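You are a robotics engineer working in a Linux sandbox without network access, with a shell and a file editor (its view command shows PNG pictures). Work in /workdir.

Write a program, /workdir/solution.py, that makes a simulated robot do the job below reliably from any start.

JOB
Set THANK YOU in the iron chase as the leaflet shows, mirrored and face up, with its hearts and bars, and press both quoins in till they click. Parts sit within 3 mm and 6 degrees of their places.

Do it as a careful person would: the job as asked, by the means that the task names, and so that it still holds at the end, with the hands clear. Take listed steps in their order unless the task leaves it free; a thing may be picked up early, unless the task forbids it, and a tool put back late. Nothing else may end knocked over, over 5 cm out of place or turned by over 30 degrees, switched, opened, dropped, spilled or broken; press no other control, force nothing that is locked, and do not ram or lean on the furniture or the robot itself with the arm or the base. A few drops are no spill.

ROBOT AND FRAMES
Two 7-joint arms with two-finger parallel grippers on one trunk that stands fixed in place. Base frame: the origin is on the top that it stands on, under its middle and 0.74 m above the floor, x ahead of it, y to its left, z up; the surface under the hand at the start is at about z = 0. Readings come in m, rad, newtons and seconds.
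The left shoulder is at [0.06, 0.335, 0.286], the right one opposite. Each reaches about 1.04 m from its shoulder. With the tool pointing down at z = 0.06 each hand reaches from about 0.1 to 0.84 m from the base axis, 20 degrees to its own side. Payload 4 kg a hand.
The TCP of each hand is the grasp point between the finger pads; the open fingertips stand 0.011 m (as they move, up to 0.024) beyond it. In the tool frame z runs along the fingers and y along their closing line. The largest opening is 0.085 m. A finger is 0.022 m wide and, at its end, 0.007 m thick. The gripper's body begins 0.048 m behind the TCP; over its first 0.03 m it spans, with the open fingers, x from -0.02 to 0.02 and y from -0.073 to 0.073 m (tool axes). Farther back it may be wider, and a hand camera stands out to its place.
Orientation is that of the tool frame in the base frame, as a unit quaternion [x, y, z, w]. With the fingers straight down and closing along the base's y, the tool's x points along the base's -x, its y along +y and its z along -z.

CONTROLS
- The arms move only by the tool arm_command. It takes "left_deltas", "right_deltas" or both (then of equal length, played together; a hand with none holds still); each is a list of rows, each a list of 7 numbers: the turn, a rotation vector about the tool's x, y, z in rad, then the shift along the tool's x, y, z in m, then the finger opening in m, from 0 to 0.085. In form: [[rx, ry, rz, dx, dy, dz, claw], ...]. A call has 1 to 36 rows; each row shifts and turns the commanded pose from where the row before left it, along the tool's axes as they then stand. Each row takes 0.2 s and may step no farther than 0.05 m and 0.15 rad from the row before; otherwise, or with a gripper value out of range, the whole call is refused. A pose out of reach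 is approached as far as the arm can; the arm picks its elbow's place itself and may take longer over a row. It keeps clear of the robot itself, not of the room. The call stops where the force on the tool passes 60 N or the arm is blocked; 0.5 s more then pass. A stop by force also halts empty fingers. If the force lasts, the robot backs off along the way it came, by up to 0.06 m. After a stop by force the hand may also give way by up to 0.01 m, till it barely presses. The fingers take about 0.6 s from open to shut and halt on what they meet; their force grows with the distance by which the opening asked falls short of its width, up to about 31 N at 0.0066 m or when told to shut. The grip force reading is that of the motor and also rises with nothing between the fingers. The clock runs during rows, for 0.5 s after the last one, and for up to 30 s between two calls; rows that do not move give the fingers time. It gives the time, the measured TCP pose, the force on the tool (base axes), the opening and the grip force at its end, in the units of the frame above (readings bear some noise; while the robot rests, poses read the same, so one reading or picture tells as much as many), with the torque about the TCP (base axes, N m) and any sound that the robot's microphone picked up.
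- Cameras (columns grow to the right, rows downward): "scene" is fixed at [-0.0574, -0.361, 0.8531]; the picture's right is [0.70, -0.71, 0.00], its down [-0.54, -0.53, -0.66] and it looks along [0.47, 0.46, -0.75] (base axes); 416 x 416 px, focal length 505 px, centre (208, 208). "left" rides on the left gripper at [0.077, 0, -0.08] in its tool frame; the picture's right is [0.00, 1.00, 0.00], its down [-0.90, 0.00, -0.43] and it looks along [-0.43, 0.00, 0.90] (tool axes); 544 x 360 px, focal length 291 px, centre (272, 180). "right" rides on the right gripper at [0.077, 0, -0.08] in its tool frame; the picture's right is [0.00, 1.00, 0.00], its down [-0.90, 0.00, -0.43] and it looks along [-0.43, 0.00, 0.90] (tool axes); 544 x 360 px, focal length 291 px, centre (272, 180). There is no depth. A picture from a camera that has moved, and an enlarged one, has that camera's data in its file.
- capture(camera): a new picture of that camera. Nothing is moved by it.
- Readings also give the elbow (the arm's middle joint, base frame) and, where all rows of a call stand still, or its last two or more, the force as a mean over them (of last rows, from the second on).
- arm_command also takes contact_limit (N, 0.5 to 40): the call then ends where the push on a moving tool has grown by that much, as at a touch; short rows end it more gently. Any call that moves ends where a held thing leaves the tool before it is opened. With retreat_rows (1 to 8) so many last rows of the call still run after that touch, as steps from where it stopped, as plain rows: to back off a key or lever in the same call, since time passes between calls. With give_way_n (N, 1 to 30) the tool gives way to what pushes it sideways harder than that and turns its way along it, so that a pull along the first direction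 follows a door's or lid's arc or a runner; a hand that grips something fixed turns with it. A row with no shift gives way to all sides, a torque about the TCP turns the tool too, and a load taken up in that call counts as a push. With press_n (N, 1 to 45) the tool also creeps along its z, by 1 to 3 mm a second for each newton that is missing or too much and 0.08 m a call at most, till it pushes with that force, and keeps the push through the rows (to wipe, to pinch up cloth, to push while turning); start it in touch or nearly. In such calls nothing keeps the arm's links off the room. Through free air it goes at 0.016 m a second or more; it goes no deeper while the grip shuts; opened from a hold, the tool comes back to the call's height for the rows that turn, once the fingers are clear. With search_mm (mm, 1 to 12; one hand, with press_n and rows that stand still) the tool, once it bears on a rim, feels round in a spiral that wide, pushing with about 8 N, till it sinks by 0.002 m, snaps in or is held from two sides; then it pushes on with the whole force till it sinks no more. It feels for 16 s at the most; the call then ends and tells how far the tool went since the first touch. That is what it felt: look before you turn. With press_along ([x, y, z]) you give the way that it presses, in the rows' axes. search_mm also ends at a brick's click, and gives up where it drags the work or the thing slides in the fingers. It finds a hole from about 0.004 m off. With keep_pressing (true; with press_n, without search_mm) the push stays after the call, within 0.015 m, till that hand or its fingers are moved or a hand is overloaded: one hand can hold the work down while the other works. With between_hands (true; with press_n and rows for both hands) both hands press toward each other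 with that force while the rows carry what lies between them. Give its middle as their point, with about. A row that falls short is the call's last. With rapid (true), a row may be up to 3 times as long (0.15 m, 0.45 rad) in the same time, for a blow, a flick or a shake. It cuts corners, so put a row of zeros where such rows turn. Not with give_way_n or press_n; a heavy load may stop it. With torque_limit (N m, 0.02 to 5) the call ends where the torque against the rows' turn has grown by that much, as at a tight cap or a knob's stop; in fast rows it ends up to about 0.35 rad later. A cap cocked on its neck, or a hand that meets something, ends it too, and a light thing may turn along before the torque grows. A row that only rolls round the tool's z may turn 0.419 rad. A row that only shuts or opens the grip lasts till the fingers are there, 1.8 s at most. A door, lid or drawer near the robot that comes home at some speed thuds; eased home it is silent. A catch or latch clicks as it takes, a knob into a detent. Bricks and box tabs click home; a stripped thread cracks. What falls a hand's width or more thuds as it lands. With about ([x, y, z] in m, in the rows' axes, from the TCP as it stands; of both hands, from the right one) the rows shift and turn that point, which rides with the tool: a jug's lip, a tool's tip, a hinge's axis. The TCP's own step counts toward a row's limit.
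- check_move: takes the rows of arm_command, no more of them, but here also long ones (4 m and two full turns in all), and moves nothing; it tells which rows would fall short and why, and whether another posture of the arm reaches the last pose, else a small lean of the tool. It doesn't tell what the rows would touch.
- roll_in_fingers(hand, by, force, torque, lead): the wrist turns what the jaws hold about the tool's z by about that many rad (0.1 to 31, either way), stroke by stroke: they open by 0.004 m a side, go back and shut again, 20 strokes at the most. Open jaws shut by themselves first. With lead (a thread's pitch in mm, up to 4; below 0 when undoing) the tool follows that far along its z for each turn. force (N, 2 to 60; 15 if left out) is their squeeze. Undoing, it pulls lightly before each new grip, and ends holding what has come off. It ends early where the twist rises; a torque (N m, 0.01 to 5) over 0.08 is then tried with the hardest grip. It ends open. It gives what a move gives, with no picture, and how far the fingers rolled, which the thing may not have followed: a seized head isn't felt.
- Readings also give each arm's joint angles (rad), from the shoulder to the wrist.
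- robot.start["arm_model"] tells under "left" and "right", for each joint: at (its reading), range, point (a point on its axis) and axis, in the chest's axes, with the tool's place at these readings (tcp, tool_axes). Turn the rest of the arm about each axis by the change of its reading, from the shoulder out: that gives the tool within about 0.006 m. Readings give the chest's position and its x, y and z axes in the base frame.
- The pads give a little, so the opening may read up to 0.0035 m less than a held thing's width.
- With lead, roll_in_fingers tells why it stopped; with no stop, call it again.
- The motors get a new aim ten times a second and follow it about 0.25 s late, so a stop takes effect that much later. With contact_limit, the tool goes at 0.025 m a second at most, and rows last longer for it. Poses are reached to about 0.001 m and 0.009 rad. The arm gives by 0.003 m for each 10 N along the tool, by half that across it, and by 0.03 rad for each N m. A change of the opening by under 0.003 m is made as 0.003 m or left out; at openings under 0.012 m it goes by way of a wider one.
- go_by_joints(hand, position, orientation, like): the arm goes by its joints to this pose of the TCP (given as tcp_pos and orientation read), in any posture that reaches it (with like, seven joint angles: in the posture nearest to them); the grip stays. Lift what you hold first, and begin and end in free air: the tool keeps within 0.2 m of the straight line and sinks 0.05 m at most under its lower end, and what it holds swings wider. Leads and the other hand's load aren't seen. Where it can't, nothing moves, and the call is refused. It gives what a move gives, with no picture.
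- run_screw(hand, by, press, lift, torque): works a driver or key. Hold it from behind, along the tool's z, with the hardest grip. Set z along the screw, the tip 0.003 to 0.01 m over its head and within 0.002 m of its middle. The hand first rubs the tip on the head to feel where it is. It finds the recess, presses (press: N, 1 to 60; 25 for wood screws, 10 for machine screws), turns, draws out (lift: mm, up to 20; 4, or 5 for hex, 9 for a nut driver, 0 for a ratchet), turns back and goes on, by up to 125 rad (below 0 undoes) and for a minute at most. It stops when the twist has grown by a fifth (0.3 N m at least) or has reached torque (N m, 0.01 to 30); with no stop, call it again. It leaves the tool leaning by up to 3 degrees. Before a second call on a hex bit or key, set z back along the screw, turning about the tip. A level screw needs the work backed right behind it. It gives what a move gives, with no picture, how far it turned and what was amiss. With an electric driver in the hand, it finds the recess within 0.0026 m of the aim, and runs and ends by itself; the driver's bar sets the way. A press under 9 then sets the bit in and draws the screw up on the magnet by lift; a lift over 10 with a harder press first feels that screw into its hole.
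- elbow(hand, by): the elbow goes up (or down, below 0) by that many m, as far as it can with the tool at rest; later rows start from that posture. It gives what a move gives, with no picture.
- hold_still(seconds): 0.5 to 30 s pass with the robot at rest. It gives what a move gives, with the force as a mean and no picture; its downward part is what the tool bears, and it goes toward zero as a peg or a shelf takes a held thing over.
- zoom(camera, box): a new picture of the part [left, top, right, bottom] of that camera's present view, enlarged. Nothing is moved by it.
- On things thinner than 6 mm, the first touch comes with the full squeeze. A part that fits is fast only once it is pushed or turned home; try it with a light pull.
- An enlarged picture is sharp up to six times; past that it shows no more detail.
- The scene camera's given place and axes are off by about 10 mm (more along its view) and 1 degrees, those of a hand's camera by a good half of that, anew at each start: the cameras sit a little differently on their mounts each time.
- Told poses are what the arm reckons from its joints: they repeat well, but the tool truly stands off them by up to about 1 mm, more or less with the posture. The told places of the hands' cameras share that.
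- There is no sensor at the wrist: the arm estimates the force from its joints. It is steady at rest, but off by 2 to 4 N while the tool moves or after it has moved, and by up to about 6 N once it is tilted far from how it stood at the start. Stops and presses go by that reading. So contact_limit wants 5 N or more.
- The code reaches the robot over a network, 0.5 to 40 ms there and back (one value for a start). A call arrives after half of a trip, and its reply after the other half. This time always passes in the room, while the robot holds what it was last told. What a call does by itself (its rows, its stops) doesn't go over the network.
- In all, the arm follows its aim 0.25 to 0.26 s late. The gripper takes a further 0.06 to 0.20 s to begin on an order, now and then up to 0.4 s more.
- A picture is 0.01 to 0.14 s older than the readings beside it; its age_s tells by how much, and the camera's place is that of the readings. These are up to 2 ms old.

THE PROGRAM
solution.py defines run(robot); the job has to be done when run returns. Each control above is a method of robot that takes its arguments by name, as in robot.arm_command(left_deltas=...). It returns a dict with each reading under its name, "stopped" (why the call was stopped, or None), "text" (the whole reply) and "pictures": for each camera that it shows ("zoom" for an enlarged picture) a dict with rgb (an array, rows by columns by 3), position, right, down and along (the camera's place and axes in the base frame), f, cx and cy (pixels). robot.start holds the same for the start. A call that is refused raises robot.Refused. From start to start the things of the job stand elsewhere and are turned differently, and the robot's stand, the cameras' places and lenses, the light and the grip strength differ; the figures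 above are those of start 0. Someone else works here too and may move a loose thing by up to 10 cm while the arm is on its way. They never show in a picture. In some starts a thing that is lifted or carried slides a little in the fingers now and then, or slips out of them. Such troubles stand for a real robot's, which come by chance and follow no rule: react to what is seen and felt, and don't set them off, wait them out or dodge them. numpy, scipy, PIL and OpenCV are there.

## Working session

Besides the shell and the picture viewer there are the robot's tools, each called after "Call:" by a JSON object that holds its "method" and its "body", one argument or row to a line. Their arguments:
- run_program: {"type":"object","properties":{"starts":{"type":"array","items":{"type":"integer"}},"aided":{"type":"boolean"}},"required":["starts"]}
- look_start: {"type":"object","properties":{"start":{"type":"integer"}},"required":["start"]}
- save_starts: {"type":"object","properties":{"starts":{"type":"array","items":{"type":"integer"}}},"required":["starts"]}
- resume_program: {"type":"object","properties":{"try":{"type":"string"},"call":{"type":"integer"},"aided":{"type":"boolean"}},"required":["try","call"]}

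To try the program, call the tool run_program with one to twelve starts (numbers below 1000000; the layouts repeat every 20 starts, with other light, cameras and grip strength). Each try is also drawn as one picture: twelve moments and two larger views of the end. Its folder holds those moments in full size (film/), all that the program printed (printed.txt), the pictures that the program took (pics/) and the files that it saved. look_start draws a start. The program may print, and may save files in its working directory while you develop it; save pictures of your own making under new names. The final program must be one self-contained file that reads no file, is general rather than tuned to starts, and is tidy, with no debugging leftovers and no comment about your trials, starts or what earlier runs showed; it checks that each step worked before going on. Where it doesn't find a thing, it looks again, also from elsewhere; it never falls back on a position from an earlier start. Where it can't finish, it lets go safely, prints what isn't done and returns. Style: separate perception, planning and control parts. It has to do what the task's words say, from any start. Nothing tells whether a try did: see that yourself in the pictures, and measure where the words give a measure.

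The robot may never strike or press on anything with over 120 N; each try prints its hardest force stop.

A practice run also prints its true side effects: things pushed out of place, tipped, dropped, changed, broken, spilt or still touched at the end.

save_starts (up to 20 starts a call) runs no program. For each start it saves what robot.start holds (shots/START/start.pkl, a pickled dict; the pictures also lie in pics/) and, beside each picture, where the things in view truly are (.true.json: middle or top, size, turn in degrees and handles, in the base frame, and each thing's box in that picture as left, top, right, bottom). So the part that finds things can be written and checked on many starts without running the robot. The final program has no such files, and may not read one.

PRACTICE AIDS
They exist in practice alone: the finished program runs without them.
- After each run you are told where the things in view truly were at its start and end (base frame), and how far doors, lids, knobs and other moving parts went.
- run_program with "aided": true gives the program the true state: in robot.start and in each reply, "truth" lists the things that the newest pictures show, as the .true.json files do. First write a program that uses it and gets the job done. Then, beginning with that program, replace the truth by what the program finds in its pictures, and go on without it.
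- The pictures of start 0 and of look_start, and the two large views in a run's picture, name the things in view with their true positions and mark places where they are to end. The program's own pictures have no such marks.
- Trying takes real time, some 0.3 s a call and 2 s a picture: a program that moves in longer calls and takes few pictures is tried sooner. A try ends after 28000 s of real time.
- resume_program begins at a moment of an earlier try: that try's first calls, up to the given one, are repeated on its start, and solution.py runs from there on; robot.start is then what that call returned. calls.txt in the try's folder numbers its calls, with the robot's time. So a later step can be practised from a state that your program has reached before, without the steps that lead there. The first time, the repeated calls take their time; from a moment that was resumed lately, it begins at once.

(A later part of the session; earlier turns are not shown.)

```bash
cd /workdir; cat src/d_find*
```

```text
# ================================================================ perception: the parts

SURE = 0.62                                     # a part counts as seen from here on
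PATCH = 37                                      # side of a block's template, in mm
BEVEL = 0.25 * MM                               # by which worn edges make a part look smaller
BLOCK_YAWS = np.radians(np.arange(0, 360, 7.5))


def looks_like(material, colours):
    """How well each colour suits the material, from 0 to 1."""
    mean = colours.mean(-1) + 15
    yellow, red = colours @ YELLOW / mean, colours @ RED / mean
    margin = {"type": np.minimum(yellow - 0.09, yellow - 0.7 * red),
              "wood": np.minimum(red - 0.1, red - 0.9 * yellow),
              "brass": np.minimum(yellow - 0.1, yellow - 1.5 * red),
              "steel": np.minimum(0.16 - np.maximum(np.abs(yellow), np.abs(red)), (mean - 40) / 200)}[material]
    return np.clip(margin / 0.08, 0, 1)


@lru_cache
def block_templates():
    """For each block and yaw: the bare wood on its top, with zero mean and unit length, and the pixels that count."""
    labels, templates, masks = list(product(BLOCKS.values(), BLOCK_YAWS)), [], []

    def painted(outlines, yaw):
        canvas = np.zeros((4 * PATCH, 4 * PATCH), np.float32)
        corners = [np.round((outline @ spin(yaw)[:2, :2].T / MM * 4 + 2 * PATCH - 0.5) * 8).astype(np.int32)
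                   for outline in outlines]
        return cv2.resize(cv2.fillPoly(canvas, corners, 1.0, shift=3), (PATCH, PATCH), interpolation=cv2.INTER_AREA)

    for kind, yaw in labels:
        wood = cv2.GaussianBlur(painted([rectangle(*kind.size[:2]), *kind.face], yaw), (0, 0), 0.9).ravel()
        mask = painted([rectangle(*kind.size[:2] + 4 * MM)], yaw).ravel() > 0.5
        templates.append(unit((wood - wood[mask].mean()) * mask))
        masks.append(mask)
    return labels, np.array(templates, np.float32), np.array(masks, np.float32)


def read_block(yellow, row, column, play=7):
    """The block that best explains a plan (1 mm cells) near that cell: its match, kind, yaw and offset (m)."""
    labels, templates, masks = block_templates()
    reach = PATCH // 2 + play
    patch = cv2.getRectSubPix(yellow, (2 * reach + 1,) * 2, (float(column), float(row)))
    windows = np.lib.stride_tricks.sliding_window_view(patch, (PATCH, PATCH)).reshape(-1, PATCH ** 2)
    spread = windows ** 2 @ masks.T - (windows @ masks.T) ** 2 / masks.sum(1)
    matches = windows @ templates.T / np.sqrt(np.maximum(spread, 1.0))
    window, label = np.unravel_index(matches.argmax(), matches.shape)
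    return (matches.max(), *labels[label], (np.array(divmod(window, 2 * play + 1))[::-1] - play) * MM)


def plan_of(view, height, cell, screens):
    """A square plan of what the view shows at that height: its frame, its colours and where it is valid."""
    middle = view.ground(view.size * [0.5, 0.4], height)
    half = min(1.25 * view.size[0] / 2 * view.pixel_size(middle), 0.4)
    frame = level(*middle)
    colours, valid = view.plan(frame, (half, half), cell)
    for screen in screens:
        steps = np.linspace(-half, half, 100)
        grid = np.dstack([*np.meshgrid(steps, steps), np.zeros((100, 100))])
        valid &= cv2.resize(screen.hides(view.pose.p, frame.out(grid)).astype(np.uint8), valid.shape) == 0
    return frame, colours, valid


def sight_blocks(view, screens, floor=TRAY_FLOOR / 2):
    """Guesses at upright blocks in one view, each with its score."""
    height = floor + BLOCKS["K"].size[2] + RELIEF / 2
    frame, colours, valid = plan_of(view, height, MM, screens)
    yellow = np.ascontiguousarray(colours @ YELLOW)
    wood = looks_like("type", colours) * valid
    spread = np.minimum(*(ndimage.minimum_filter1d(box_means(wood, (24 * MM, 9 * MM)[::order], MM), 13, axis)
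                          for order, axis in ((1, 0), (-1, 1))))
    for row, column in peaks(cv2.GaussianBlur(spread, (0, 0), 4), 0.12, 15)[:40]:
        match, kind, yaw, offset = read_block(yellow, row, column)
        if match > 0.6:
            top = frame.out(np.r_[(np.array([column, row]) - len(valid) // 2) * MM + offset, 0])
            yield match, Part(kind, level(*top[:2], height - (kind.size[2] + RELIEF) / 2, yaw))


def sight_boxes(view, kinds, screens, floor=TRAY_FLOOR / 2, cell=1.5 * MM):
    """Guesses at plain boxes of these kinds in one view, each with its score."""
    height = floor + np.mean([kind.size[2] for kind in kinds])
    frame, colours, valid = plan_of(view, height, cell, screens)
    logs, middle = np.log(colours + 15), len(valid) // 2
    suits = {m: (looks_like(m, colours) * valid).astype(np.float32) for m in {kind.material for kind in kinds}}
    best = {kind: np.zeros((2, *valid.shape), np.float32) for kind in kinds}
    for degrees in range(0, 90, 5):
        def turned(image, by=degrees):
            return cv2.warpAffine(image, cv2.getRotationMatrix2D((middle, middle), by, 1), valid.shape)
        flat, seen = turned(logs), turned(valid.astype(np.float32)) > 0.99
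        slopes = [cv2.Sobel(cv2.blur(flat, size), -1, *way, scale=1 / 8)
                  for way, size in (((1, 0), (1, 3)), ((0, 1), (3, 1)))]
        slopes = [np.sqrt(cv2.transform(slope ** 2, np.ones((1, 3)) / 3)) for slope in slopes]
        edges = [np.clip((slopes[k] - slopes[1 - k]) / 0.05, 0, 1) * seen for k in (0, 1)]
        for kind, order in product(kinds, (1, -1)):
            size = kind.size[:2][::order]
            score = box_means(turned(suits[kind.material]), size * 0.7, cell)
            score *= 1 - box_means(np.maximum(*edges), np.maximum(size - 9 * MM, 0), cell)
            for axis in (0, 1):
                sides = box_means(edges[axis], size * (1 - AXES[axis, :2]) * 0.85, cell)
                offset = size * AXES[axis, :2] / 2
                score *= np.sqrt(np.abs(at_offset(sides, offset, cell) * at_offset(sides, -offset, cell)))
            score = turned(score, -degrees)
            better = score > best[kind][0]
            best[kind][0][better], best[kind][1][better] = score[better], degrees + 45 * (1 - order)
    for kind, (scores, degrees) in best.items():
        for row, column in peaks(scores, 0.12, 13)[:4]:
            top = frame.out(np.r_[(np.array([column, row]) - middle) * cell, 0])
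            pose = level(*top[:2], height - kind.size[2] / 2, np.radians(degrees[row, column]))
            yield scores[row, column], Part(kind, pose)


class Letter(Prism):
    """A block's raised letter, as far as it stands out against the bare wood round it."""
    CELL, MARGIN = 0.1 * MM, 0.5 * MM

    def __init__(self, kind):
        super().__init__(kind.face, kind.size[2] / 2 + RELIEF, YELLOW, dark_down_to=kind.size[2] / 2)
        self.half = kind.size / 2
        corners = [np.round((outline + self.half[:2]) / self.CELL).astype(np.int32) for outline in kind.face]
        self.ink = cv2.fillPoly(np.zeros(np.round(kind.size[1::-1] / self.CELL).astype(int), np.uint8), corners, 1)

    def hides(self, eye, points):
        hidden = np.zeros(len(points), bool)
        for height in np.linspace(self.half[2], self.top, 5):
            share = (height - points[:, 2:]) / (eye[2] - points[:, 2:])
            cells = (points + share * (eye - points) + self.half)[:, 1::-1] / self.CELL
            hidden |= (ndimage.map_coordinates(self.ink, cells.T, order=0) > 0) & (share[:, 0] > -1e-6)
        return hidden

    def seen_from(self, eye):
        points, seen = super().seen_from(eye)
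        behind = eye + (points - eye) * (self.half[2] - eye[2]) / (points[:, 2:] - eye[2]) + self.MARGIN * self.outward
        on_wood = np.all(np.abs(behind[:, :2]) < self.half[:2], axis=1)
        return points, seen & on_wood & ~self.hides(eye, behind)


class Body(Edges):
    """The edges of a part's body. With a tone, only those of its silhouette count; without, all that the eye sees."""

    def __init__(self, kind, tone, letter=None):
        hull = ConvexHull(kind.corners * (1 - BEVEL / kind.size))
        normals = hull.equations[:, :3]
        edges = [(*hull.points[np.delete(face, k)], normals[[i, j]]) for i, face in enumerate(hull.simplices)
                 for k, j in enumerate(hull.neighbors[i]) if i < j and normals[i] @ normals[j] < 0.99]
        super().__init__([(a, b, unit(pair.sum(0))) for a, b, pair in edges], tone)
        self.faces, self.letter = np.array([edges[side][2] for side in self.sides]), letter

    def seen_from(self, eye):
        facing = np.sum(np.einsum("ij,ikj->ik", eye - self.points, self.faces) > 0, axis=1)
        seen = facing > 0 if self.tone is None else facing == 1
        if self.letter:
            seen &= ~self.letter.hides(eye, self.points - Letter.MARGIN * self.outward * [1, 1, 0])
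        return self.points, seen


@lru_cache
def body_of(kind):
    return Body(kind, {"type": -YELLOW, "wood": -RED}.get(kind.material), Letter(kind) if kind.face else None)


@lru_cache
def prisms_of(kind):
    """The edges by which an upright part is known: wood by its outline and its letter, metal by its shining top."""
    body = body_of(kind)
    if body.tone is None:
        return [Prism([rectangle(*kind.size[:2])], kind.size[2] / 2, -BRIGHT)]
    return [body, body.letter] if kind.face else [body]


def top_colours(view, part, across=(-0.3, 0.3)):
    """Colours along lines on the part's top that run its long way, at these shares of its width."""
    order = 1 if part.kind.size[0] > part.kind.size[1] else -1
    points = [[(*(run, off)[::order], 0.5) for run in np.linspace(-0.28, 0.28, 9)] for off in across]
    return view.colours_at(view.project(part.pose.out(np.array(points) * part.kind.size)))


def shows_slot(view, part):
    shades = top_colours(view, part, np.arange(-8, 9) / 40).mean((1, 2))
    return shades[5:-5].min() < 0.85 * shades[[0, -1]].min()


def fills(view, part):
    """How well a bar's colour fills it from end to end, and stops there."""
    along, half = part.pose.R[:, 0], part.kind.size[0] / 2
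    toward = unit(np.cross(np.cross(along, view.pose.p - part.pose.p), along))
    across = np.cross(along, toward)
    runs = np.array([-half + 5 * MM, -half / 3, half / 3, half - 5 * MM, -half - 5 * MM, half + 5 * MM])
    offsets = np.array([[5 * toward + side * across for side in (-3, 0, 3)]] * 4 + [np.outer((-7, 0, 7), toward)] * 2)
    pixels = view.project(part.pose.p + runs[:, None, None] * along + offsets * MM)
    suits = looks_like(part.kind.material, view.colours_at(pixels, 1.0))
    return np.r_[suits[:4].mean(1), 1 - suits[4:].min(1)][view.shows(pixels).all(1)].min(initial=1.0)


def proof(part, traces):
    """How surely the traces of one view show this part at its pose, from 0 to 1."""
    view, outline = traces[0].view, support(traces[:1], part.pose)
    if part.kind.face:
        return min(support(traces[1:], part.pose), 0.3 + outline)
    if part.kind.material == "wood":
        return (outline + fills(view, part)) / 2
    sides = sorted(support(traces, part.pose, side) for side in set(traces[0].prism.sides[traces[0].seen])) or [0.5]
    edges = np.mean(sides) * shows_slot(view, part) if part.kind.slotted else np.mean(sides[:2]) + 0.05
    return min(edges, looks_like(part.kind.material, top_colours(view, part)).mean() + 0.3)


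def fit_part(part, views, reaches, ways=SHIFT_AND_YAW, screens=()):
    """The part moved in those ways till it fits the views, and with the sureness that they give it."""
    prisms = prisms_of(part.kind)
    pose, traces = fit_edges(views, prisms, part.pose, reaches, ways, screens)
    proofs = [proof(part.at(pose), traces[k:k + len(prisms)]) for k in range(0, len(traces), len(prisms))]
    return Part(part.kind, pose, float(np.mean(proofs)))


def fit_body(part, views, reaches, ways=ALL_WAYS, screens=()):
    """The same for a part that may lie any way up. Many straight edges pass for a plain steel bar's."""
    pose, traces = fit_edges(views, [body_of(part.kind)], part.pose, reaches, ways, screens)
    sunk = max(-part.at(pose).foot - 1.5 * MM, 0)
    return Part(part.kind, pose, support(traces, pose) + 0.15 * (part.kind is not SIDE_BAR) - sunk / 0.025)


def surest(parts):
    return max(parts, key=lambda part: part.sure)


def overlap(a, b):
    return min(a.box.distance(b.pose.p), b.box.distance(a.pose.p)) < 2 * MM


def guess_parts(view, screens):
    """Guesses at the upright parts in a wide view, the likeliest first."""
    guesses = (*sight_blocks(view, screens), *sight_boxes(view, FURNITURE, screens))
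    return [part for _, part in sorted(guesses, key=lambda guess: -guess[0]) if view.share_of(part.box.corners) > 0.7]


def slid_to(part, view, foot):
    """The part moved along the line of sight to its top, till it rests at that height."""
    ray = part.pose.p + UP * (part.pose.p[2] - part.foot) - view.pose.p
    return part.at(part.pose.shifted(ray * (foot - part.foot) / ray[2]))


def examine(guess, view):
    """What a close view shows where the guess lies. A block's letter is read anew."""
    options = [guess]
    if guess.kind.face:
        frame = level(*guess.pose.out(UP * (guess.kind.size[2] + RELIEF) / 2))
        _, kind, yaw, offset = read_block(view.plan(frame, (0.03, 0.03), MM)[0] @ YELLOW, 30, 30)
        options += [Part(kind, level(*guess.pose.p + np.r_[offset, 0], yaw + flip)) for flip in (0, np.pi)]
    rough = surest(fit_part(option, [view], (4, 2.5, 1.5)) for option in options)
    if rough.sure < SURE:
        nearby = (guess.at(guess.pose @ level(x * MM, y * MM, 0)) for x, y in product((0, -6, 6), repeat=2))
        rough = surest(fit_part(option, [view], (4, 2.5, 1.5)) for option in nearby)
    part = fit_part(rough, [view], (2.5, 1.5, 0.8), WITH_HEIGHT)
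    return slid_to(part, view, guess.foot) if abs(part.foot - guess.foot) < 0.04 * view.pose.p[2] else rough


def locate(guess, views, floors):
    """The same from two close views, which give the height too."""
    if not guess.upright:
        return surest(fit_body(guess.at(guess.pose.shifted(UP * rise * MM)), views, (3, 1.5, 0.8), WITH_HEIGHT)
                      for rise in (0, -4, 4))
    starts = [examine(slid_to(guess, views[-1], foot), views[-1]) for foot in {*floors, max(guess.foot, *floors)}]
    fits = [fit_part(start, views, (3, 1.5, 0.8), ways) for start in starts for ways in (SHIFT_AND_YAW, WITH_HEIGHT)]
    part = max(fits, key=lambda fit: fit.sure - 0.015 * fit.pose.apart(guess.pose) / MM)
    floor = min(floors, key=lambda height: abs(height - part.foot))
    part = slid_to(part, views[-1], floor) if abs(floor - part.foot) < 2.5 * MM else part
    last = fit_part(part, views[-1:], (1.5, 0.8))
    return replace(last, sure=max(last.sure, part.sure))


def guess_fallen(kind, view, screens):
    """Guesses at a part of this kind that lies on any face, on the table or on other parts; the likeliest first."""
    guesses = []
    for floor in (TRAY_FLOOR / 2, FLOOR + BLOCKS["K"].size[2]):
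        for axes in (np.roll(AXES, k, axis=0) for k in range(3)):
            sighted = sight_boxes(view, [replace(kind, size=axes @ kind.size)], screens, floor)
            guesses += [(score, Part(kind, guess.pose.turned(axes))) for score, guess in sighted if score > 0.2]
        if kind.face:
            guesses += [(score, guess) for score, guess in sight_blocks(view, screens, floor) if guess.kind is kind]
    return [slid_to(guess, view, 0.0) for _, guess in sorted(guesses, key=lambda guess: -guess[0])]


def marked(part, views):
    """How well the views that look onto the part's top show its letter or slot there; 0.3 where nothing tells."""
    views = [view for view in views if unit(part.pose.into(view.pose.p))[2] > 0.3]
    if views and part.kind.face:
        pose, traces = fit_edges(views, [body_of(part.kind).letter], part.pose, (1.2, 0.8), ALL_WAYS[:3])
        return support(traces, pose)
    return np.mean([shows_slot(view, part) for view in views]) if views and part.kind.slotted else 0.3


def see_fallen(guess, eye, views, screens):
    """How the part lies that was guessed at from the eye's place, by views from all round it."""
    kind, pose = guess.kind, guess.pose
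    tilts = [AXES] + [turn(axis * angle) for axis in pose.R.T if abs(axis[2]) < 0.5 for angle in (-0.45, 0.45)]
    alike = {frozenset(map(tuple, kind.corners @ way.T)): way for way in CUBE_TURNS
             if np.abs(np.abs(way) @ kind.size - kind.size).max() < 5 * MM}
    starts = [guess.at(Pose(pose.p + unit(eye - pose.p) * rise * MM, tilt @ pose.R @ way))
              for rise, tilt, way in product(range(2, 35, 8), tilts, alike.values())]
    rough = sorted((fit_body(start, views, (6, 4, 2.5)) for start in starts), key=lambda part: -part.sure)
    body = surest(fit_body(part, views, (2.5, 1.5, 1), screens=screens) for part in rough[:8])
    for _ in range(2):
        options = [fit_body(body.at(body.pose.turned(way)), views, (4, 2.5, 1.5, 1), screens=screens)
                   for way in CUBE_TURNS]
        body = max(options, key=lambda part: part.sure + marked(part, views) + 0.01 * part.pose.R[2, 2])
    return body.levelled()


def as_felt(part, width):
    """A long bar looks much the same on its side: how it truly lies, if its width between the fingers tells that."""
    if part.kind is LONG_BAR and abs(np.ptp(part.box.corners[:, 2]) - width) < MM:
        rolled = (part.pose.turned(turn(AXES[0] * quarter * np.pi / 2)) for quarter in (1, -1))
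        return part.at(min(rolled, key=lambda pose: pose.tilt)).levelled().resting_at(part.foot)
    return None


def see_held(part, view):
    """The part between the fingers. One view can't tell a slide from a sink, so its word counts half."""
    x, y, _ = view.tool.R.T
    seen = fit_part(part, [view], (3, 1.5, 0.8), np.array([[*x, 0, 0, 0], [*y, 0, 0, 0]]))
    pose = part.pose.shifted((seen.pose.p - part.pose.p) / 2) if seen.sure > SURE else part.pose
    return Part(part.kind, pose.shifted(y * ((view.tool.p - pose.p) @ y)), seen.sure)


def see_in_chase(parts, view, chase):
    """The parts that are expected there as a view shows them, measured against the chase in that same view."""
    seen, traces = fit_edges([view], [CHASE_FRAME], chase, (2.5, 1.5, 0.8), screens=[part.box for part in parts])
    shift = (seen if support(traces, seen) > 0.6 else chase) @ chase.inverse()
    parts = [part.at(shift @ part.pose) for part in parts]
    offsets = sorted(product((0, 4, 8, 12, 16, 20, -4), (0, -4, -8, -12, 4)), key=np.linalg.norm)
    for k, part in sorted(enumerate(parts), key=lambda item: not item[1].kind.face):
        screens = [other.box.grown((0.5 if part.kind.face else 1.5) * MM) for other in parts[:k] + parts[k + 1:]]
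        parts[k] = replace(part, sure=0.0)
        for offset in offsets:
            if parts[k].sure < 0.7:
                guess = part.at(part.pose.shifted(chase.R[:, :2] @ offset * MM))
                if part.kind is LONG_BAR:
                    guess = fit_part(guess, [view], (6, 4), np.r_[chase.R[:, 0], 0, 0, 0][None], screens)
                other = fit_part(guess, [view], (2.5, 1.5, 0.8), screens=screens)
                parts[k] = other if other.sure > parts[k].sure + 0.15 else parts[k]
    return [part.at(shift.inverse() @ part.pose) for part in parts]


def is_bare(views, box, screens):
    """Whether the nearest view that shows all the ground under the box shows no edge on it."""
    ground = box.pose.at_height(0)
    corners = ground.out(np.c_[rectangle(*box.size[:2]), np.zeros(4)])
    for view in sorted(views, key=lambda view: length(view.pose.p - ground.p)):
        if view.share_of(corners) == 1 and not any(screen.hides(view.pose.p, corners).any() for screen in screens):
            colours, valid = view.plan(ground, box.size[:2] / 2, 2 * MM)
            flat = cv2.blur(np.log(colours + 15), (2, 2))
            return valid.all() and np.hypot(*np.gradient(flat, axis=(0, 1))).max() < 0.05
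    return False
```

```bash
cd /workdir; cat src/e_plan*
```

```text
# ================================================================ planning: the scene, reach and routes

DOWN = np.diag([-1.0, 1.0, -1.0])
UPPER_ARM, FOREARM, LINK = 0.421, 0.314, 0.09
HOVER = 0.05                    # the hand comes down on everything from this far above it
ROW_TURN = 0.135                # rad a row
SLACK = 0.06                    # rad that a chosen pose leaves to every joint
UNKNOWN_ROOM = [(-2, 0.12), (0.25, 0.272), (0.58, 1)]       # till the leaflet is found: from this x on, up to this z


def column(foot, radius, height):
    """Four boxes that together make an eight-sided column."""
    half = np.array([radius, radius * np.tan(np.pi / 8)])
    return [box_between((*-half, 0), (*half, height), foot.turned(spin(k * np.pi / 4))) for k in range(4)]


class Scene:
    """What is known to stand on the table."""

    def __init__(self, shoulders):
        post = box_between((-0.022, -0.022, 0), (0.022, 0.022, 0.9), Pose(AXES[0] * 0.008, turn([0, -0.15, 0])))
        bracket = box_between((-0.1, -0.028, 0.087), (0.078, 0.028, 0.113))
        self.robot = [post, bracket, *column(level(0, 0, 0), 0.052, 0.087),
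                      *(box for shoulder in shoulders for box in column(level(*shoulder[:2], 0), 0.052, 0.2))]
        self.chase = self.leaflet = None
        self.parts, self.lost = [], []              # the loose parts; those that have left their places unseen
        self.views, self.failed = [], []            # wide views of the table; picks that went wrong
        self.bumps = []                             # where fingertips met something low, such as a tray's rim
        self.filled = {}                            # the part at each slot
        self.jammed, self.locked = set(), set()     # slots whose parts wouldn't be pushed home; whose quoins clicked

    @property
    def leaflet_box(self):
        return box_between((*-LEAFLET / 2, -0.09), (*LEAFLET / 2, 0), self.leaflet)

    @property
    def screens(self):
        return [self.leaflet_box, *self.robot] if self.leaflet else []

    @property
    def iron(self):
        """The chase's plate and walls."""
        inner, outer = CHASE_INSIDE / 2, CHASE_INSIDE / 2 + WALL
        walls = [box_between((*side * low, 0), (*side * outer, WALL_HEIGHT), self.chase) for side in (-1, 1)
                 for low in (np.array([inner[0], -outer[1]]), np.array([-outer[0], inner[1]]))]
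        return [box_between((*-CHASE_PLATE / 2, -FLOOR), (*CHASE_PLATE / 2, 0), self.chase), *walls]

    @property
    def known(self):
        return self.parts + list(self.filled.values())

    def obstacles(self, but=None, floor=0.0):
        """All that the hand must keep off."""
        boxes = [box_between((-2, -2, -1), (2, 2, floor)), *self.robot, *self.bumps]
        if self.leaflet:
            boxes += [self.leaflet_box.grown(8 * MM), *self.iron]
            boxes += [box_between(low, high, self.chase.at_height(0)) for low, high in ROOM]
        else:
            boxes += [box_between((ahead, -2, 0), (2, 2, height)) for ahead, height in UNKNOWN_ROOM]
        return Solid.of(boxes + [part.box for part in self.known if part is not but])

    def admits(self, part):
        """Whether a part could lie so: not within the chase's iron, and on the ground or against something."""
        return (Solid.of([part.box.grown(-2.5 * MM)]).gap(Solid.of(self.iron)) > 0
                and (part.foot < TRAY_RIM + 3 * MM or Solid.of([part.box]).gap(self.obstacles()) < 3 * MM))

    def needs(self, part):
        """Whether the forme would lack one of its kind without this part."""
        others = [other for other in self.known if other.kind is part.kind and other is not part and other.sure > 0.7]
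        return len(others) < sum(slot.kind is part.kind for slot in FORME)

    def note_bump(self, tool, opening):
        for tip in finger_boxes(opening)[::2]:
            corners = tool.out(tip.corners)
            foot = level(*corners.mean(0)[:2], 0, lean_and_yaw(tool)[1])
            if corners[:, 2].min() < TRAY_RIM + 2.5 * MM:
                self.bumps.append(box_between((-PAD / 2, -TIP / 2, 0), (PAD / 2, TIP / 2, TRAY_RIM), foot))

    def over_plate(self, point):
        return np.all(np.abs(self.chase.into(point)[:2]) < CHASE_PLATE / 2)

    def floors_at(self, point):
        """The heights at which a part may rest there."""
        return [FLOOR] if self.over_plate(point) else [0.0, TRAY_FLOOR]

    def home_of(self, slot, part):
        """The slot's pose; of a symmetric part's two, the one that it is nearer to."""
        home = self.chase @ slot.pose
        return home.turned(spin(np.pi)) if part.kind.symmetric and home.R[:, 0] @ part.pose.R[:, 0] < 0 else home

    def misfit(self, slot, part):
        """How the part lies off its slot: the offset in the chase's axes, and the angle."""
        home = self.home_of(slot, part)
        return (part.pose.p - home.p) @ self.chase.R, home.angle_to(part.pose)

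    def error(self, slot):
        """How far the slot's part lies off it, as a share of what the job allows.

        The walls keep packed parts from lying too far left or away; a quoin has play till it is pressed in.
        """
        offset, angle = self.misfit(slot, self.filled[slot])
        play = 1.5 * MM if slot.kind.slotted and slot not in self.locked else 0.0
        off = offset[:2] if slot.kind.slotted else np.maximum(offset[:2] * [1, -1], 0)
        return max((length(off) - play) / TOLERANCE, angle / ANGLE_TOLERANCE)

    def is_near(self, slot, part):
        """Whether the part stands so close to the slot that pushes will bring it home."""
        (x, y, z), angle = self.misfit(slot, part)
        return part.upright and -0.003 < x < 0.022 and -0.016 < y < 0.003 and abs(z) < 0.003 and angle < 0.3

    def best_for(self, slot):
        """The loose part to work on for this slot, if one is known."""
        home = self.chase @ slot.pose
        return max((part for part in self.parts if part.kind is slot.kind), default=None,
                   key=lambda part: min(part.sure, 0.75) - 0.3 * home.apart(part.pose))

    def lose(self, part):
        """Forgets the part's place. It is sought anew, unless all of its kind are known to be elsewhere."""
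        self.update(part, None)
        if self.needs(part):
            self.lost.append(part)

    def doubt_round(self, pose):
        """Marks the parts near this place as unsure: what fell or was moved there may have shifted them."""
        self.parts = [replace(part, sure=SURE) if part.pose.apart(pose) < 0.07 else part for part in self.parts]

    def update(self, old, new):
        self.parts = [part for part in self.parts if part is not old] + [new] * (new is not None)
        return new


def tool_axes(yaw, pitch=0.0):
    """Fingers down, turned about the upright and then leant about their closing line."""
    return spin(yaw) @ DOWN @ turn([0, pitch, 0])


def lean_and_yaw(tool):
    axis = np.cross(UP, -tool.R[:, 2])
    lean = unit(axis) * np.arctan2(length(axis), -tool.R[2, 2])
    return lean, Pose(tool.p, turn(-lean) @ tool.R @ DOWN).yaw


@lru_cache
def hand_boxes(opening):
    return finger_boxes(opening) + linkage_boxes(opening) + HAND_BODY


def link_between(a, b):
    along = unit(b - a)
    across = unit(np.cross(UP, along))
    axes = np.array([along, across, np.cross(along, across)]).T
    return Box(Pose((a + b) / 2, axes), np.array([length(b - a), LINK, LINK]))


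@dataclass(frozen=True, eq=False)
class Limb:
    """An arm with its elbow up, as far as planning needs it."""
    side: str
    shoulder: np.ndarray

    @property
    def outward(self):
        return np.sign(self.shoulder[1])

    def posture(self, tool):
        """The elbow, the wrist, the joints' angles, and how far (rad) these are from their limits."""
        wrist = tool.out([0, 0, -WRIST])
        reach = wrist - self.shoulder
        span = np.clip(length(reach), 0.2, UPPER_ARM + FOREARM - MM)
        ahead = unit(reach * [1, 1, 0])
        stoop = (np.arccos(unit(reach)[2])
                 - np.arccos((UPPER_ARM ** 2 + span ** 2 - FOREARM ** 2) / (2 * UPPER_ARM * span)))
        elbow = self.shoulder + UPPER_ARM * (np.sin(stoop) * ahead + np.cos(stoop) * UP)
        flex = np.arccos((span ** 2 - UPPER_ARM ** 2 - FOREARM ** 2) / (2 * UPPER_ARM * FOREARM))
        hinge = np.cross(unit(wrist - elbow), tool.R[:, 2])
        bend = np.arccos(np.clip(unit(wrist - elbow) @ tool.R[:, 2], -1, 1))
        twist = np.arctan2(hinge @ tool.R[:, 0], -hinge @ tool.R[:, 1])
        bearing = np.arctan2(ahead[1], ahead[0])
        slack = min(2.0 - abs(bearing), stoop - 0.05, flex - 0.45, 2.45 - flex, 2.05 - bend,
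                    hinge @ np.cross(UP, ahead) - 0.08, 2.8 - abs(twist))
        return elbow, wrist, [-self.outward * bearing, stoop, 0.0, flex, 0.0, bend, -self.outward * twist], slack

    def slack(self, tool):
        return self.posture(tool)[3]

    def awkwardness(self, tool):
        _, _, joints, slack = self.posture(tool)
        return 0.1 * abs(joints[6] - 1) + 2 * max(0.25 - slack, 0) + 3 * max(joints[0] - 1, 0)

    def room(self, tool, hand, obstacles):
        """How far the hand (a solid in the tool's axes) and the links stay from the obstacles."""
        elbow, wrist, _, _ = self.posture(tool)
        links = Solid.of([link_between(self.shoulder, elbow), link_between(elbow, wrist)])
        return min(hand.at(tool).gap(obstacles), links.gap(obstacles))

    def room_down_to(self, tool, opening, obstacles):
        """The same on the way straight down to the pose; below zero if that is out of reach."""
        poses = [tool.shifted(UP * rise) for rise in (0, HOVER, 0.01, 0.022)]
        if min(self.slack(pose) for pose in poses[:2]) < SLACK:
            return -1.0
        hand = Solid.of(hand_boxes(opening))
        room = self.room(tool, hand, obstacles)
        return min(room, *(hand.at(pose).gap(obstacles) for pose in poses[1:])) if room > 0 else room

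    @property
    def rest_pose(self):
        return Pose(self.shoulder * [1, 1, 0] + [0.37, 0.1 * self.outward, 0.33], tool_axes(self.outward * np.pi / 2))


def glide(start, goal, stride, via=None, long_way=False):
    """The poses, a row apart, from start to goal. The tool leans and turns evenly on the way."""
    (lean0, yaw0), (lean1, yaw1) = lean_and_yaw(start), lean_and_yaw(goal)
    swing = wrap(yaw1 - yaw0)
    swing -= long_way * np.sign(swing) * 2 * np.pi
    points = np.array([start.p, goal.p] if via is None else [start.p, via, goal.p])
    runs = np.r_[0, np.cumsum(length(np.diff(points, axis=0)) + 1e-9)]
    rows = int(max(runs[-1] / stride, np.hypot(swing, length(lean1 - lean0)) / ROW_TURN)) + 1
    return [Pose(np.array([np.interp(share * runs[-1], runs, column) for column in points.T]),
                 turn(lean0 + share * (lean1 - lean0)) @ spin(yaw0 + share * swing) @ DOWN)
            for share in np.arange(1, rows + 1) / rows]


def plan_route(limb, start, goal, hand, obstacles, stride):
    """The shortest of a few ways that stays in reach and clear of the obstacles; or None."""
    least_slack = min(limb.slack(start) - 0.02, limb.slack(goal) - 0.02, 0.0)
    least_room = min(0.8 * limb.room(start, hand, obstacles) - MM, 0.8 * limb.room(goal, hand, obstacles), 6 * MM)
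    height = max(start.p[2], goal.p[2])
    vias = product(np.arange(0.15, 0.6, 0.1), np.arange(-0.55, 0.6, 0.1), (height, height + 0.08))
    vias = sorted(map(np.array, vias), key=lambda via: length(via - start.p) + length(via - goal.p))
    for via, long_way in product([None] + vias[:60], (False, True)):
        path = glide(start, goal, stride, via, long_way)
        if (all(limb.slack(pose) > least_slack for pose in path)
                and all(limb.room(pose, hand, obstacles) > least_room for pose in path)):
            return path
    return None


def viewpoints(limb, scene, target, distance, yaw, slant, raised):
    """Tool poses whose camera sees the target, so many rad above the picture's middle; those most as wished first."""
    obstacles, hand = scene.obstacles(), Solid.of(hand_boxes(OPEN))
    changes = product(np.radians(np.arange(-150, 181, 30)), (0, -0.15, 0.15, 0.3, 0.45, -0.3), (1, 0.85, 1.2))
    for swing, nod, scale in sorted(changes, key=lambda c: 0.5 * abs(c[0]) + 2 * abs(c[1]) + 2 * abs(c[2] - 1)):
        axes = tool_axes(yaw + swing, LENS_TILT - raised - slant - nod)
        tool = Pose(target - axes @ LENS.out(turn([raised, 0, 0]) @ UP * distance * scale), axes)
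        if (limb.slack(tool) > SLACK and limb.room(tool, hand, obstacles) > 0.015
                and not any(screen.hides(tool.out(LENS.p), target) for screen in scene.screens)):
            yield tool


# ================================================================ planning: grips, transfers and pushes

LEANS = np.radians([0, *range(10, 61, 10), *range(-10, -61, -10)])
LEAST_ROOM = 0.3 * MM
WIDEST = OPEN - 8 * MM          # of what the fingers can take


@dataclass(frozen=True)
class Method:
    """How a kind of part is brought to its slot. Lengths are in mm."""
    across: int                 # the part's axis along which the fingers close
    tips: float                 # the fingertips' height above its foot
    set_off: tuple = (0, 0)     # where it is set down, seen from its slot: the fingers need that room
    along: float = 0            # how far to the right of its middle it is taken
    push_tips: float = 0        # the fingertips' height when they push it home
    pushes: tuple = ()          # the axes along which they do so. A bar would catch if it slid along a row of blocks


def method_for(kind):
    return {LONG_BAR: Method(1, 5, (16, -5), 48, 9.5, (0, 1)), SIDE_BAR: Method(1, 7, (7, -9), 0, 9.5, (1, 0)),
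            BRASS_QUOIN: Method(0, 13), STEEL_QUOIN: Method(1, 13)}.get(kind, Method(1, 10, (5, -11), 0, 7.5, (1, 0)))


@dataclass(frozen=True, eq=False)
class Pick:
    limb: Limb
    tool: Pose
    width: float                # of the part between the fingers
    opening: float              # with which they come down
    cost: float


@dataclass(frozen=True, eq=False)
class Transfer:
    pick: Pick
    target: Pose                # of the part
    cost: float
    final: bool = False         # into the chase, not to a place on the way


def gripping(part, across, sign, lean, tips, along):
    """The tool closed on that axis of the part, its tips' middle at that height and that far to the side."""
    box, axis = part.box, part.pose.R[:, across]
    sideways = unit(np.cross(axis, UP))
    upward = np.cross(sideways, axis)
    axes = np.array([-sign * sideways, sign * axis, -upward]).T @ turn([0, lean, 0])
    middle = box.pose.p + upward * (part.foot + tips - box.pose.p[2]) + along * sideways
    return Pose(middle - axes[:, 2] * tip_reach(box.size[across]), axes)


def shortfall(room, wished):
    return max(1 - room / wished, 0)


def distinct(options, pick_of):
    """The options by rising cost; of those that take the part with the same arm and the same axes, only the first."""
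    first = {}
    for option in sorted(options, key=lambda option: option.cost):
        first.setdefault((pick_of(option).limb, *pick_of(option).tool.R.round(2).flat), option)
    return list(first.values())


def plan_picks(hands, scene, part, grips):
    """The ways to take the part with these grips (cost, axis, tool). Hands: each limb with its tool's pose."""
    obstacles = scene.obstacles(part, np.clip(part.foot, 0, TRAY_FLOOR))
    for (limb, (now, surcharge)), (cost, across, tool) in product(hands.items(), grips):
        width = part.box.size[across]
        for spare in (16 * MM, 9 * MM, 5 * MM):
            opening = round(min(width + spare, OPEN), 4)
            room = limb.room_down_to(tool, opening, obstacles)
            if room > 2 * MM or room == -1:
                break
        if room > LEAST_ROOM:
            failures = sum(pick.limb is limb and tool.apart(pick.tool) < 0.01 and tool.angle_to(pick.tool) < 0.25
                           for pick in scene.failed)
            cost += (surcharge + limb.awkwardness(tool) + shortfall(room, 4 * MM) + shortfall(spare, 16 * MM)
                     + 0.05 * now.angle_to(tool) + 1.5 * failures)
            yield Pick(limb, tool, width, opening, cost)


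def upright_grips(part, across, tips, alongs):
    """Grips on a part that stays the way up that it is. On a tray the fingertips keep above its rim."""
    top = part.box.corners[:, 2].max() - part.foot - (RELIEF if part.kind.face else 0)
    tips = max(tips, top - 0.022, TRAY_RIM + MM - part.foot if part.foot > TRAY_FLOOR / 2 or part.kind.face else 0)
    for sign, lean, rise, (shift, along) in product((1, -1), LEANS, np.arange(0, 7, 2) * MM, alongs):
        height = tips + rise + 0.25 * PAD * abs(np.sin(lean))
        if height - PAD / 2 * abs(np.sin(lean)) < top - 4 * MM and height < top - 2 * MM:
            cost = 3 * abs(lean) + 0.15 * (rise + abs(shift)) / MM
            yield cost, across, gripping(part, across, sign, lean, height, along + shift)


def rolling_grips(part, across):
    """Grips that stop short of the part's middle, so the fingertips clear the ground whichever way up it is put."""
    half = part.box.pose.p[2] - part.foot
    for sign, lean in product((1, -1), LEANS):
        tool = gripping(part, across, sign, lean, max(half, 2 * half - 0.02), 0.0)
        for short in (4, 6) if half > 8 * MM else (5, 4):
            yield 0.1 * short, across, tool.shifted(-tool.R[:, 2] * short * MM)


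def rolls_left(kind, axes):
    """How many quarter turns about a gripped axis a part with these axes is from standing upright."""
    up = np.argmax(np.abs(axes[2]))
    if up == 2:
        return 0 if axes[2, 2] > 0 else 2
    return 1 if kind.size[1 - up] < WIDEST else 2


def setting_cost(limb, tool, width, obstacles):
    """What it costs to set a part down with the tool there and let go; infinite where that can't be done."""
    room = limb.room_down_to(tool, round(width + 4 * MM, 4), obstacles)
    return limb.awkwardness(tool) + shortfall(room, 1.5 * MM) if room > LEAST_ROOM else np.inf


def direct_transfers(hands, scene, part, slot):
    """The ways to bring the part to its slot with one grip."""
    method, obstacles = method_for(part.kind), scene.obstacles(part)
    target = scene.chase @ slot.pose.shifted(np.r_[method.set_off, 0] * MM)
    for end in (1, -1) if part.kind.symmetric else (1,):
        goal = target.turned(spin(np.pi * (end < 0)))
        alongs = [(shift * MM, end * method.along * MM) for shift in (0, -3, 3)]
        grips = list(upright_grips(part, method.across, method.tips * MM, alongs))
        for pick in plan_picks(hands, scene, part, grips):
            cost = setting_cost(pick.limb, goal @ part.pose.inverse() @ pick.tool, pick.width, obstacles)
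            if cost < np.inf:
                yield Transfer(pick, goal, pick.cost + cost, final=True)


def room_at(spot, size, obstacles):
    """The space that a part of this size and the fingers need at the spot, and how far that is from the obstacles."""
    space = Box(spot.at_height(0.075), np.r_[size[:2] + 0.045, 0.15])
    return space, Solid.of([space]).gap(obstacles, 0.06)


def free_spots(scene, part):
    """Places of bare, even ground with room for a small part and the hand; the handiest first."""
    obstacles, chosen = scene.obstacles(part, -0.05), []
    spots = [level(x, y, 0) for x in np.arange(0.12, 0.56, 0.03) for y in np.arange(-0.42, 0.43, 0.03)]
    rooms = {spot: room_at(spot, BLOCKS["K"].size, obstacles) for spot in spots}
    spots.sort(key=lambda spot: spot.apart(scene.chase) + 0.3 * spot.apart(part.pose) - 3 * rooms[spot][1])
    for spot in spots:
        space, room = rooms[spot]
        apart = all(spot.apart(other) > 0.05 for other in chosen)
        if room > 0 and apart and is_bare(scene.views, space, scene.screens):
            chosen.append(spot)
            yield spot


def resting_places(scene, part, way, spots):
    """The poses at those spots in which the part could lie that way up, each with its spot's rank."""
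    obstacles = scene.obstacles(part, -0.05)
    for (rank, spot), eighth in product(enumerate(spots), range(8)):
        spot = spot.turned(spin(scene.chase.yaw + eighth * np.pi / 4))
        space, room = room_at(spot, np.abs(way) @ part.kind.size, obstacles)
        if room > 0 and is_bare(scene.views, space, scene.screens):
            yield rank, part.at(spot.turned(way)).resting_at(0.0)


def plain_grips(part, across):
    """Grips at the part's middle and toward its ends."""
    play = np.ptp(part.box.corners @ np.cross(part.pose.R[:, across], UP)) / 2 - 7 * MM
    alongs = [(share * 3 * MM, share * play) for share in (0, -0.6, 0.6, -1, 1)]
    return upright_grips(part, across, min(method_for(part.kind).tips, 10) * MM, alongs)


def turnings(part):
    """Each axis on which the part can be gripped, a way up that this can give, and whether that is nearer upright."""
    kind, up = part.kind, part.pose.R[2]
    for across, way in product(np.flatnonzero((kind.size < WIDEST) & (np.abs(up) < 0.6)), CUBE_TURNS):
        rolling = rolls_left(kind, way) < rolls_left(kind, part.pose.R)
        if way[0, across] == 1 and (rolling or way[2] @ up == np.abs(up).max()):
            yield across, way, rolling


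def lean_when(way, part, tool):
    """How far the tool leans when the part that it holds is that way up."""
    return np.arccos(np.clip(-way[2] @ part.pose.R.T @ tool.R[:, 2], -1, 1))


def grips_for(part, across, way, rolling):
    """The grips with which the part can be set down that way up, and the hand stay clear of the ground."""
    rest = part.at(Pose(np.zeros(3), way)).resting_at(0.0).pose @ part.pose.inverse()
    hand = np.vstack([box.corners for box in hand_boxes(round(part.box.size[across], 3))])
    return [(cost + 2 * rolling * lean_when(way, part, tool) ** 4, across, tool)
            for cost, _, tool in (rolling_grips if rolling else plain_grips)(part, across)
            if (rest @ tool).out(hand)[:, 2].min() > LEAST_ROOM]


def next_roll_cost(hands, scene, part):
    """What it costs to take a part that lies so for a turn nearer upright; infinite where that can't be done."""
    grips = [grip for across, way, rolling in turnings(part) if rolling
             for grip in grips_for(part, across, way, rolling)
             if max(lean_when(up, part, grip[2]) for up in (way, part.pose.R)) < 0.9]
    return min((pick.cost for pick in plan_picks(hands, scene, part, grips)), default=np.inf) if grips else 0.0


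def staging_transfers(hands, scene, part):
    """The ways to bring the part to a free spot, to be taken anew there; if it fell over, a turn nearer upright."""
    spots, obstacles = list(islice(free_spots(scene, part), 8)), scene.obstacles(part)
    for across, way, rolling in turnings(part):
        picks = distinct(plan_picks(hands, scene, part, grips_for(part, across, way, rolling)), lambda pick: pick)[:8]
        for rank, goal in resting_places(scene, part, way, spots if picks else []):
            in_vain = goal.pose.apart(part.pose) < 0.02 and goal.pose.angle_to(part.pose) < 0.05
            extra = next_roll_cost(hands, scene, goal) + 0.1 * (rank + goal.pose.angle_to(scene.chase))
            for pick in picks if extra < np.inf else []:
                tool = goal.pose @ part.pose.inverse() @ pick.tool
                cost = pick.cost + extra + setting_cost(pick.limb, tool, pick.width, obstacles)
                if cost < np.inf:
                    cost += 10 * (not rolling) + 5 * in_vain + 3 * shortfall(pick.limb.slack(tool), 0.3)
                    yield Transfer(pick, goal.pose, cost)


def plan_transfers(hands, scene, part, slot):
    """The ways to bring the part on toward its slot, the best first. Without a slot it is laid aside."""
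    if slot and part.upright:
        yield from distinct(direct_transfers(hands, scene, part, slot), lambda transfer: transfer.pick)[:10]
    yield from distinct(staging_transfers(hands, scene, part), lambda transfer: transfer.pick)


@dataclass(frozen=True, eq=False)
class Push:
    """A stroke of the shut fingertips, and where it leaves the part."""
    start: Pose
    end: Pose
    moved: Part


def plan_push(limb, now, scene, part, slot, axis):
    """The best stroke that drives the part to the far wall (axis 1) or the left one (axis 0); or None."""
    way, side = scene.chase.R[:, axis] * (2 * axis - 1), scene.chase.R[:, 1 - axis]
    tips, obstacles = method_for(part.kind).push_tips * MM, scene.obstacles(part)
    home, thick = scene.home_of(slot, part), tips + TIP_LENGTH < part.kind.size[2]
    back, home_back = (min(Part(part.kind, pose).box.corners @ way) for pose in (part.pose, home))
    options = []
    for quarter, shift, run_up in product(range(4), (0, -3, 3, -6, 6), (3, 1.5)):
        lead = (FINGER if thick else TIP) if quarter % 2 != axis else PAD / 2
        middle = Pose(part.pose.p + side * shift * MM, tool_axes(scene.chase.yaw + quarter * np.pi / 2))
        middle = middle.at_height(FLOOR + tips + tip_reach(0))
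        start, stop = (middle.shifted(way * (face - lead - middle.p @ way)) for face in (back - run_up * MM, home_back))
        room = limb.room_down_to(start, 0.0, obstacles)
        if room > LEAST_ROOM:
            last_room = Solid.of(finger_boxes(0.0)).at(stop.shifted(-way * 1.5 * MM)).gap(obstacles)
            cost = (2 * shortfall(room, 4 * MM) + shortfall(last_room, 1.2 * MM) + 0.03 * abs(shift)
                    + 0.5 * (run_up < 3) + 0.2 * now.angle_to(start) + limb.awkwardness(start))
            options.append((cost, start, stop.shifted(way * 2 * MM)))
    if not options:
        return None
    moved = Pose(part.pose.p + way * ((home.p - part.pose.p) @ way), home.R)
    return Push(*min(options, key=lambda option: option[0])[1:], part.at(moved))
```

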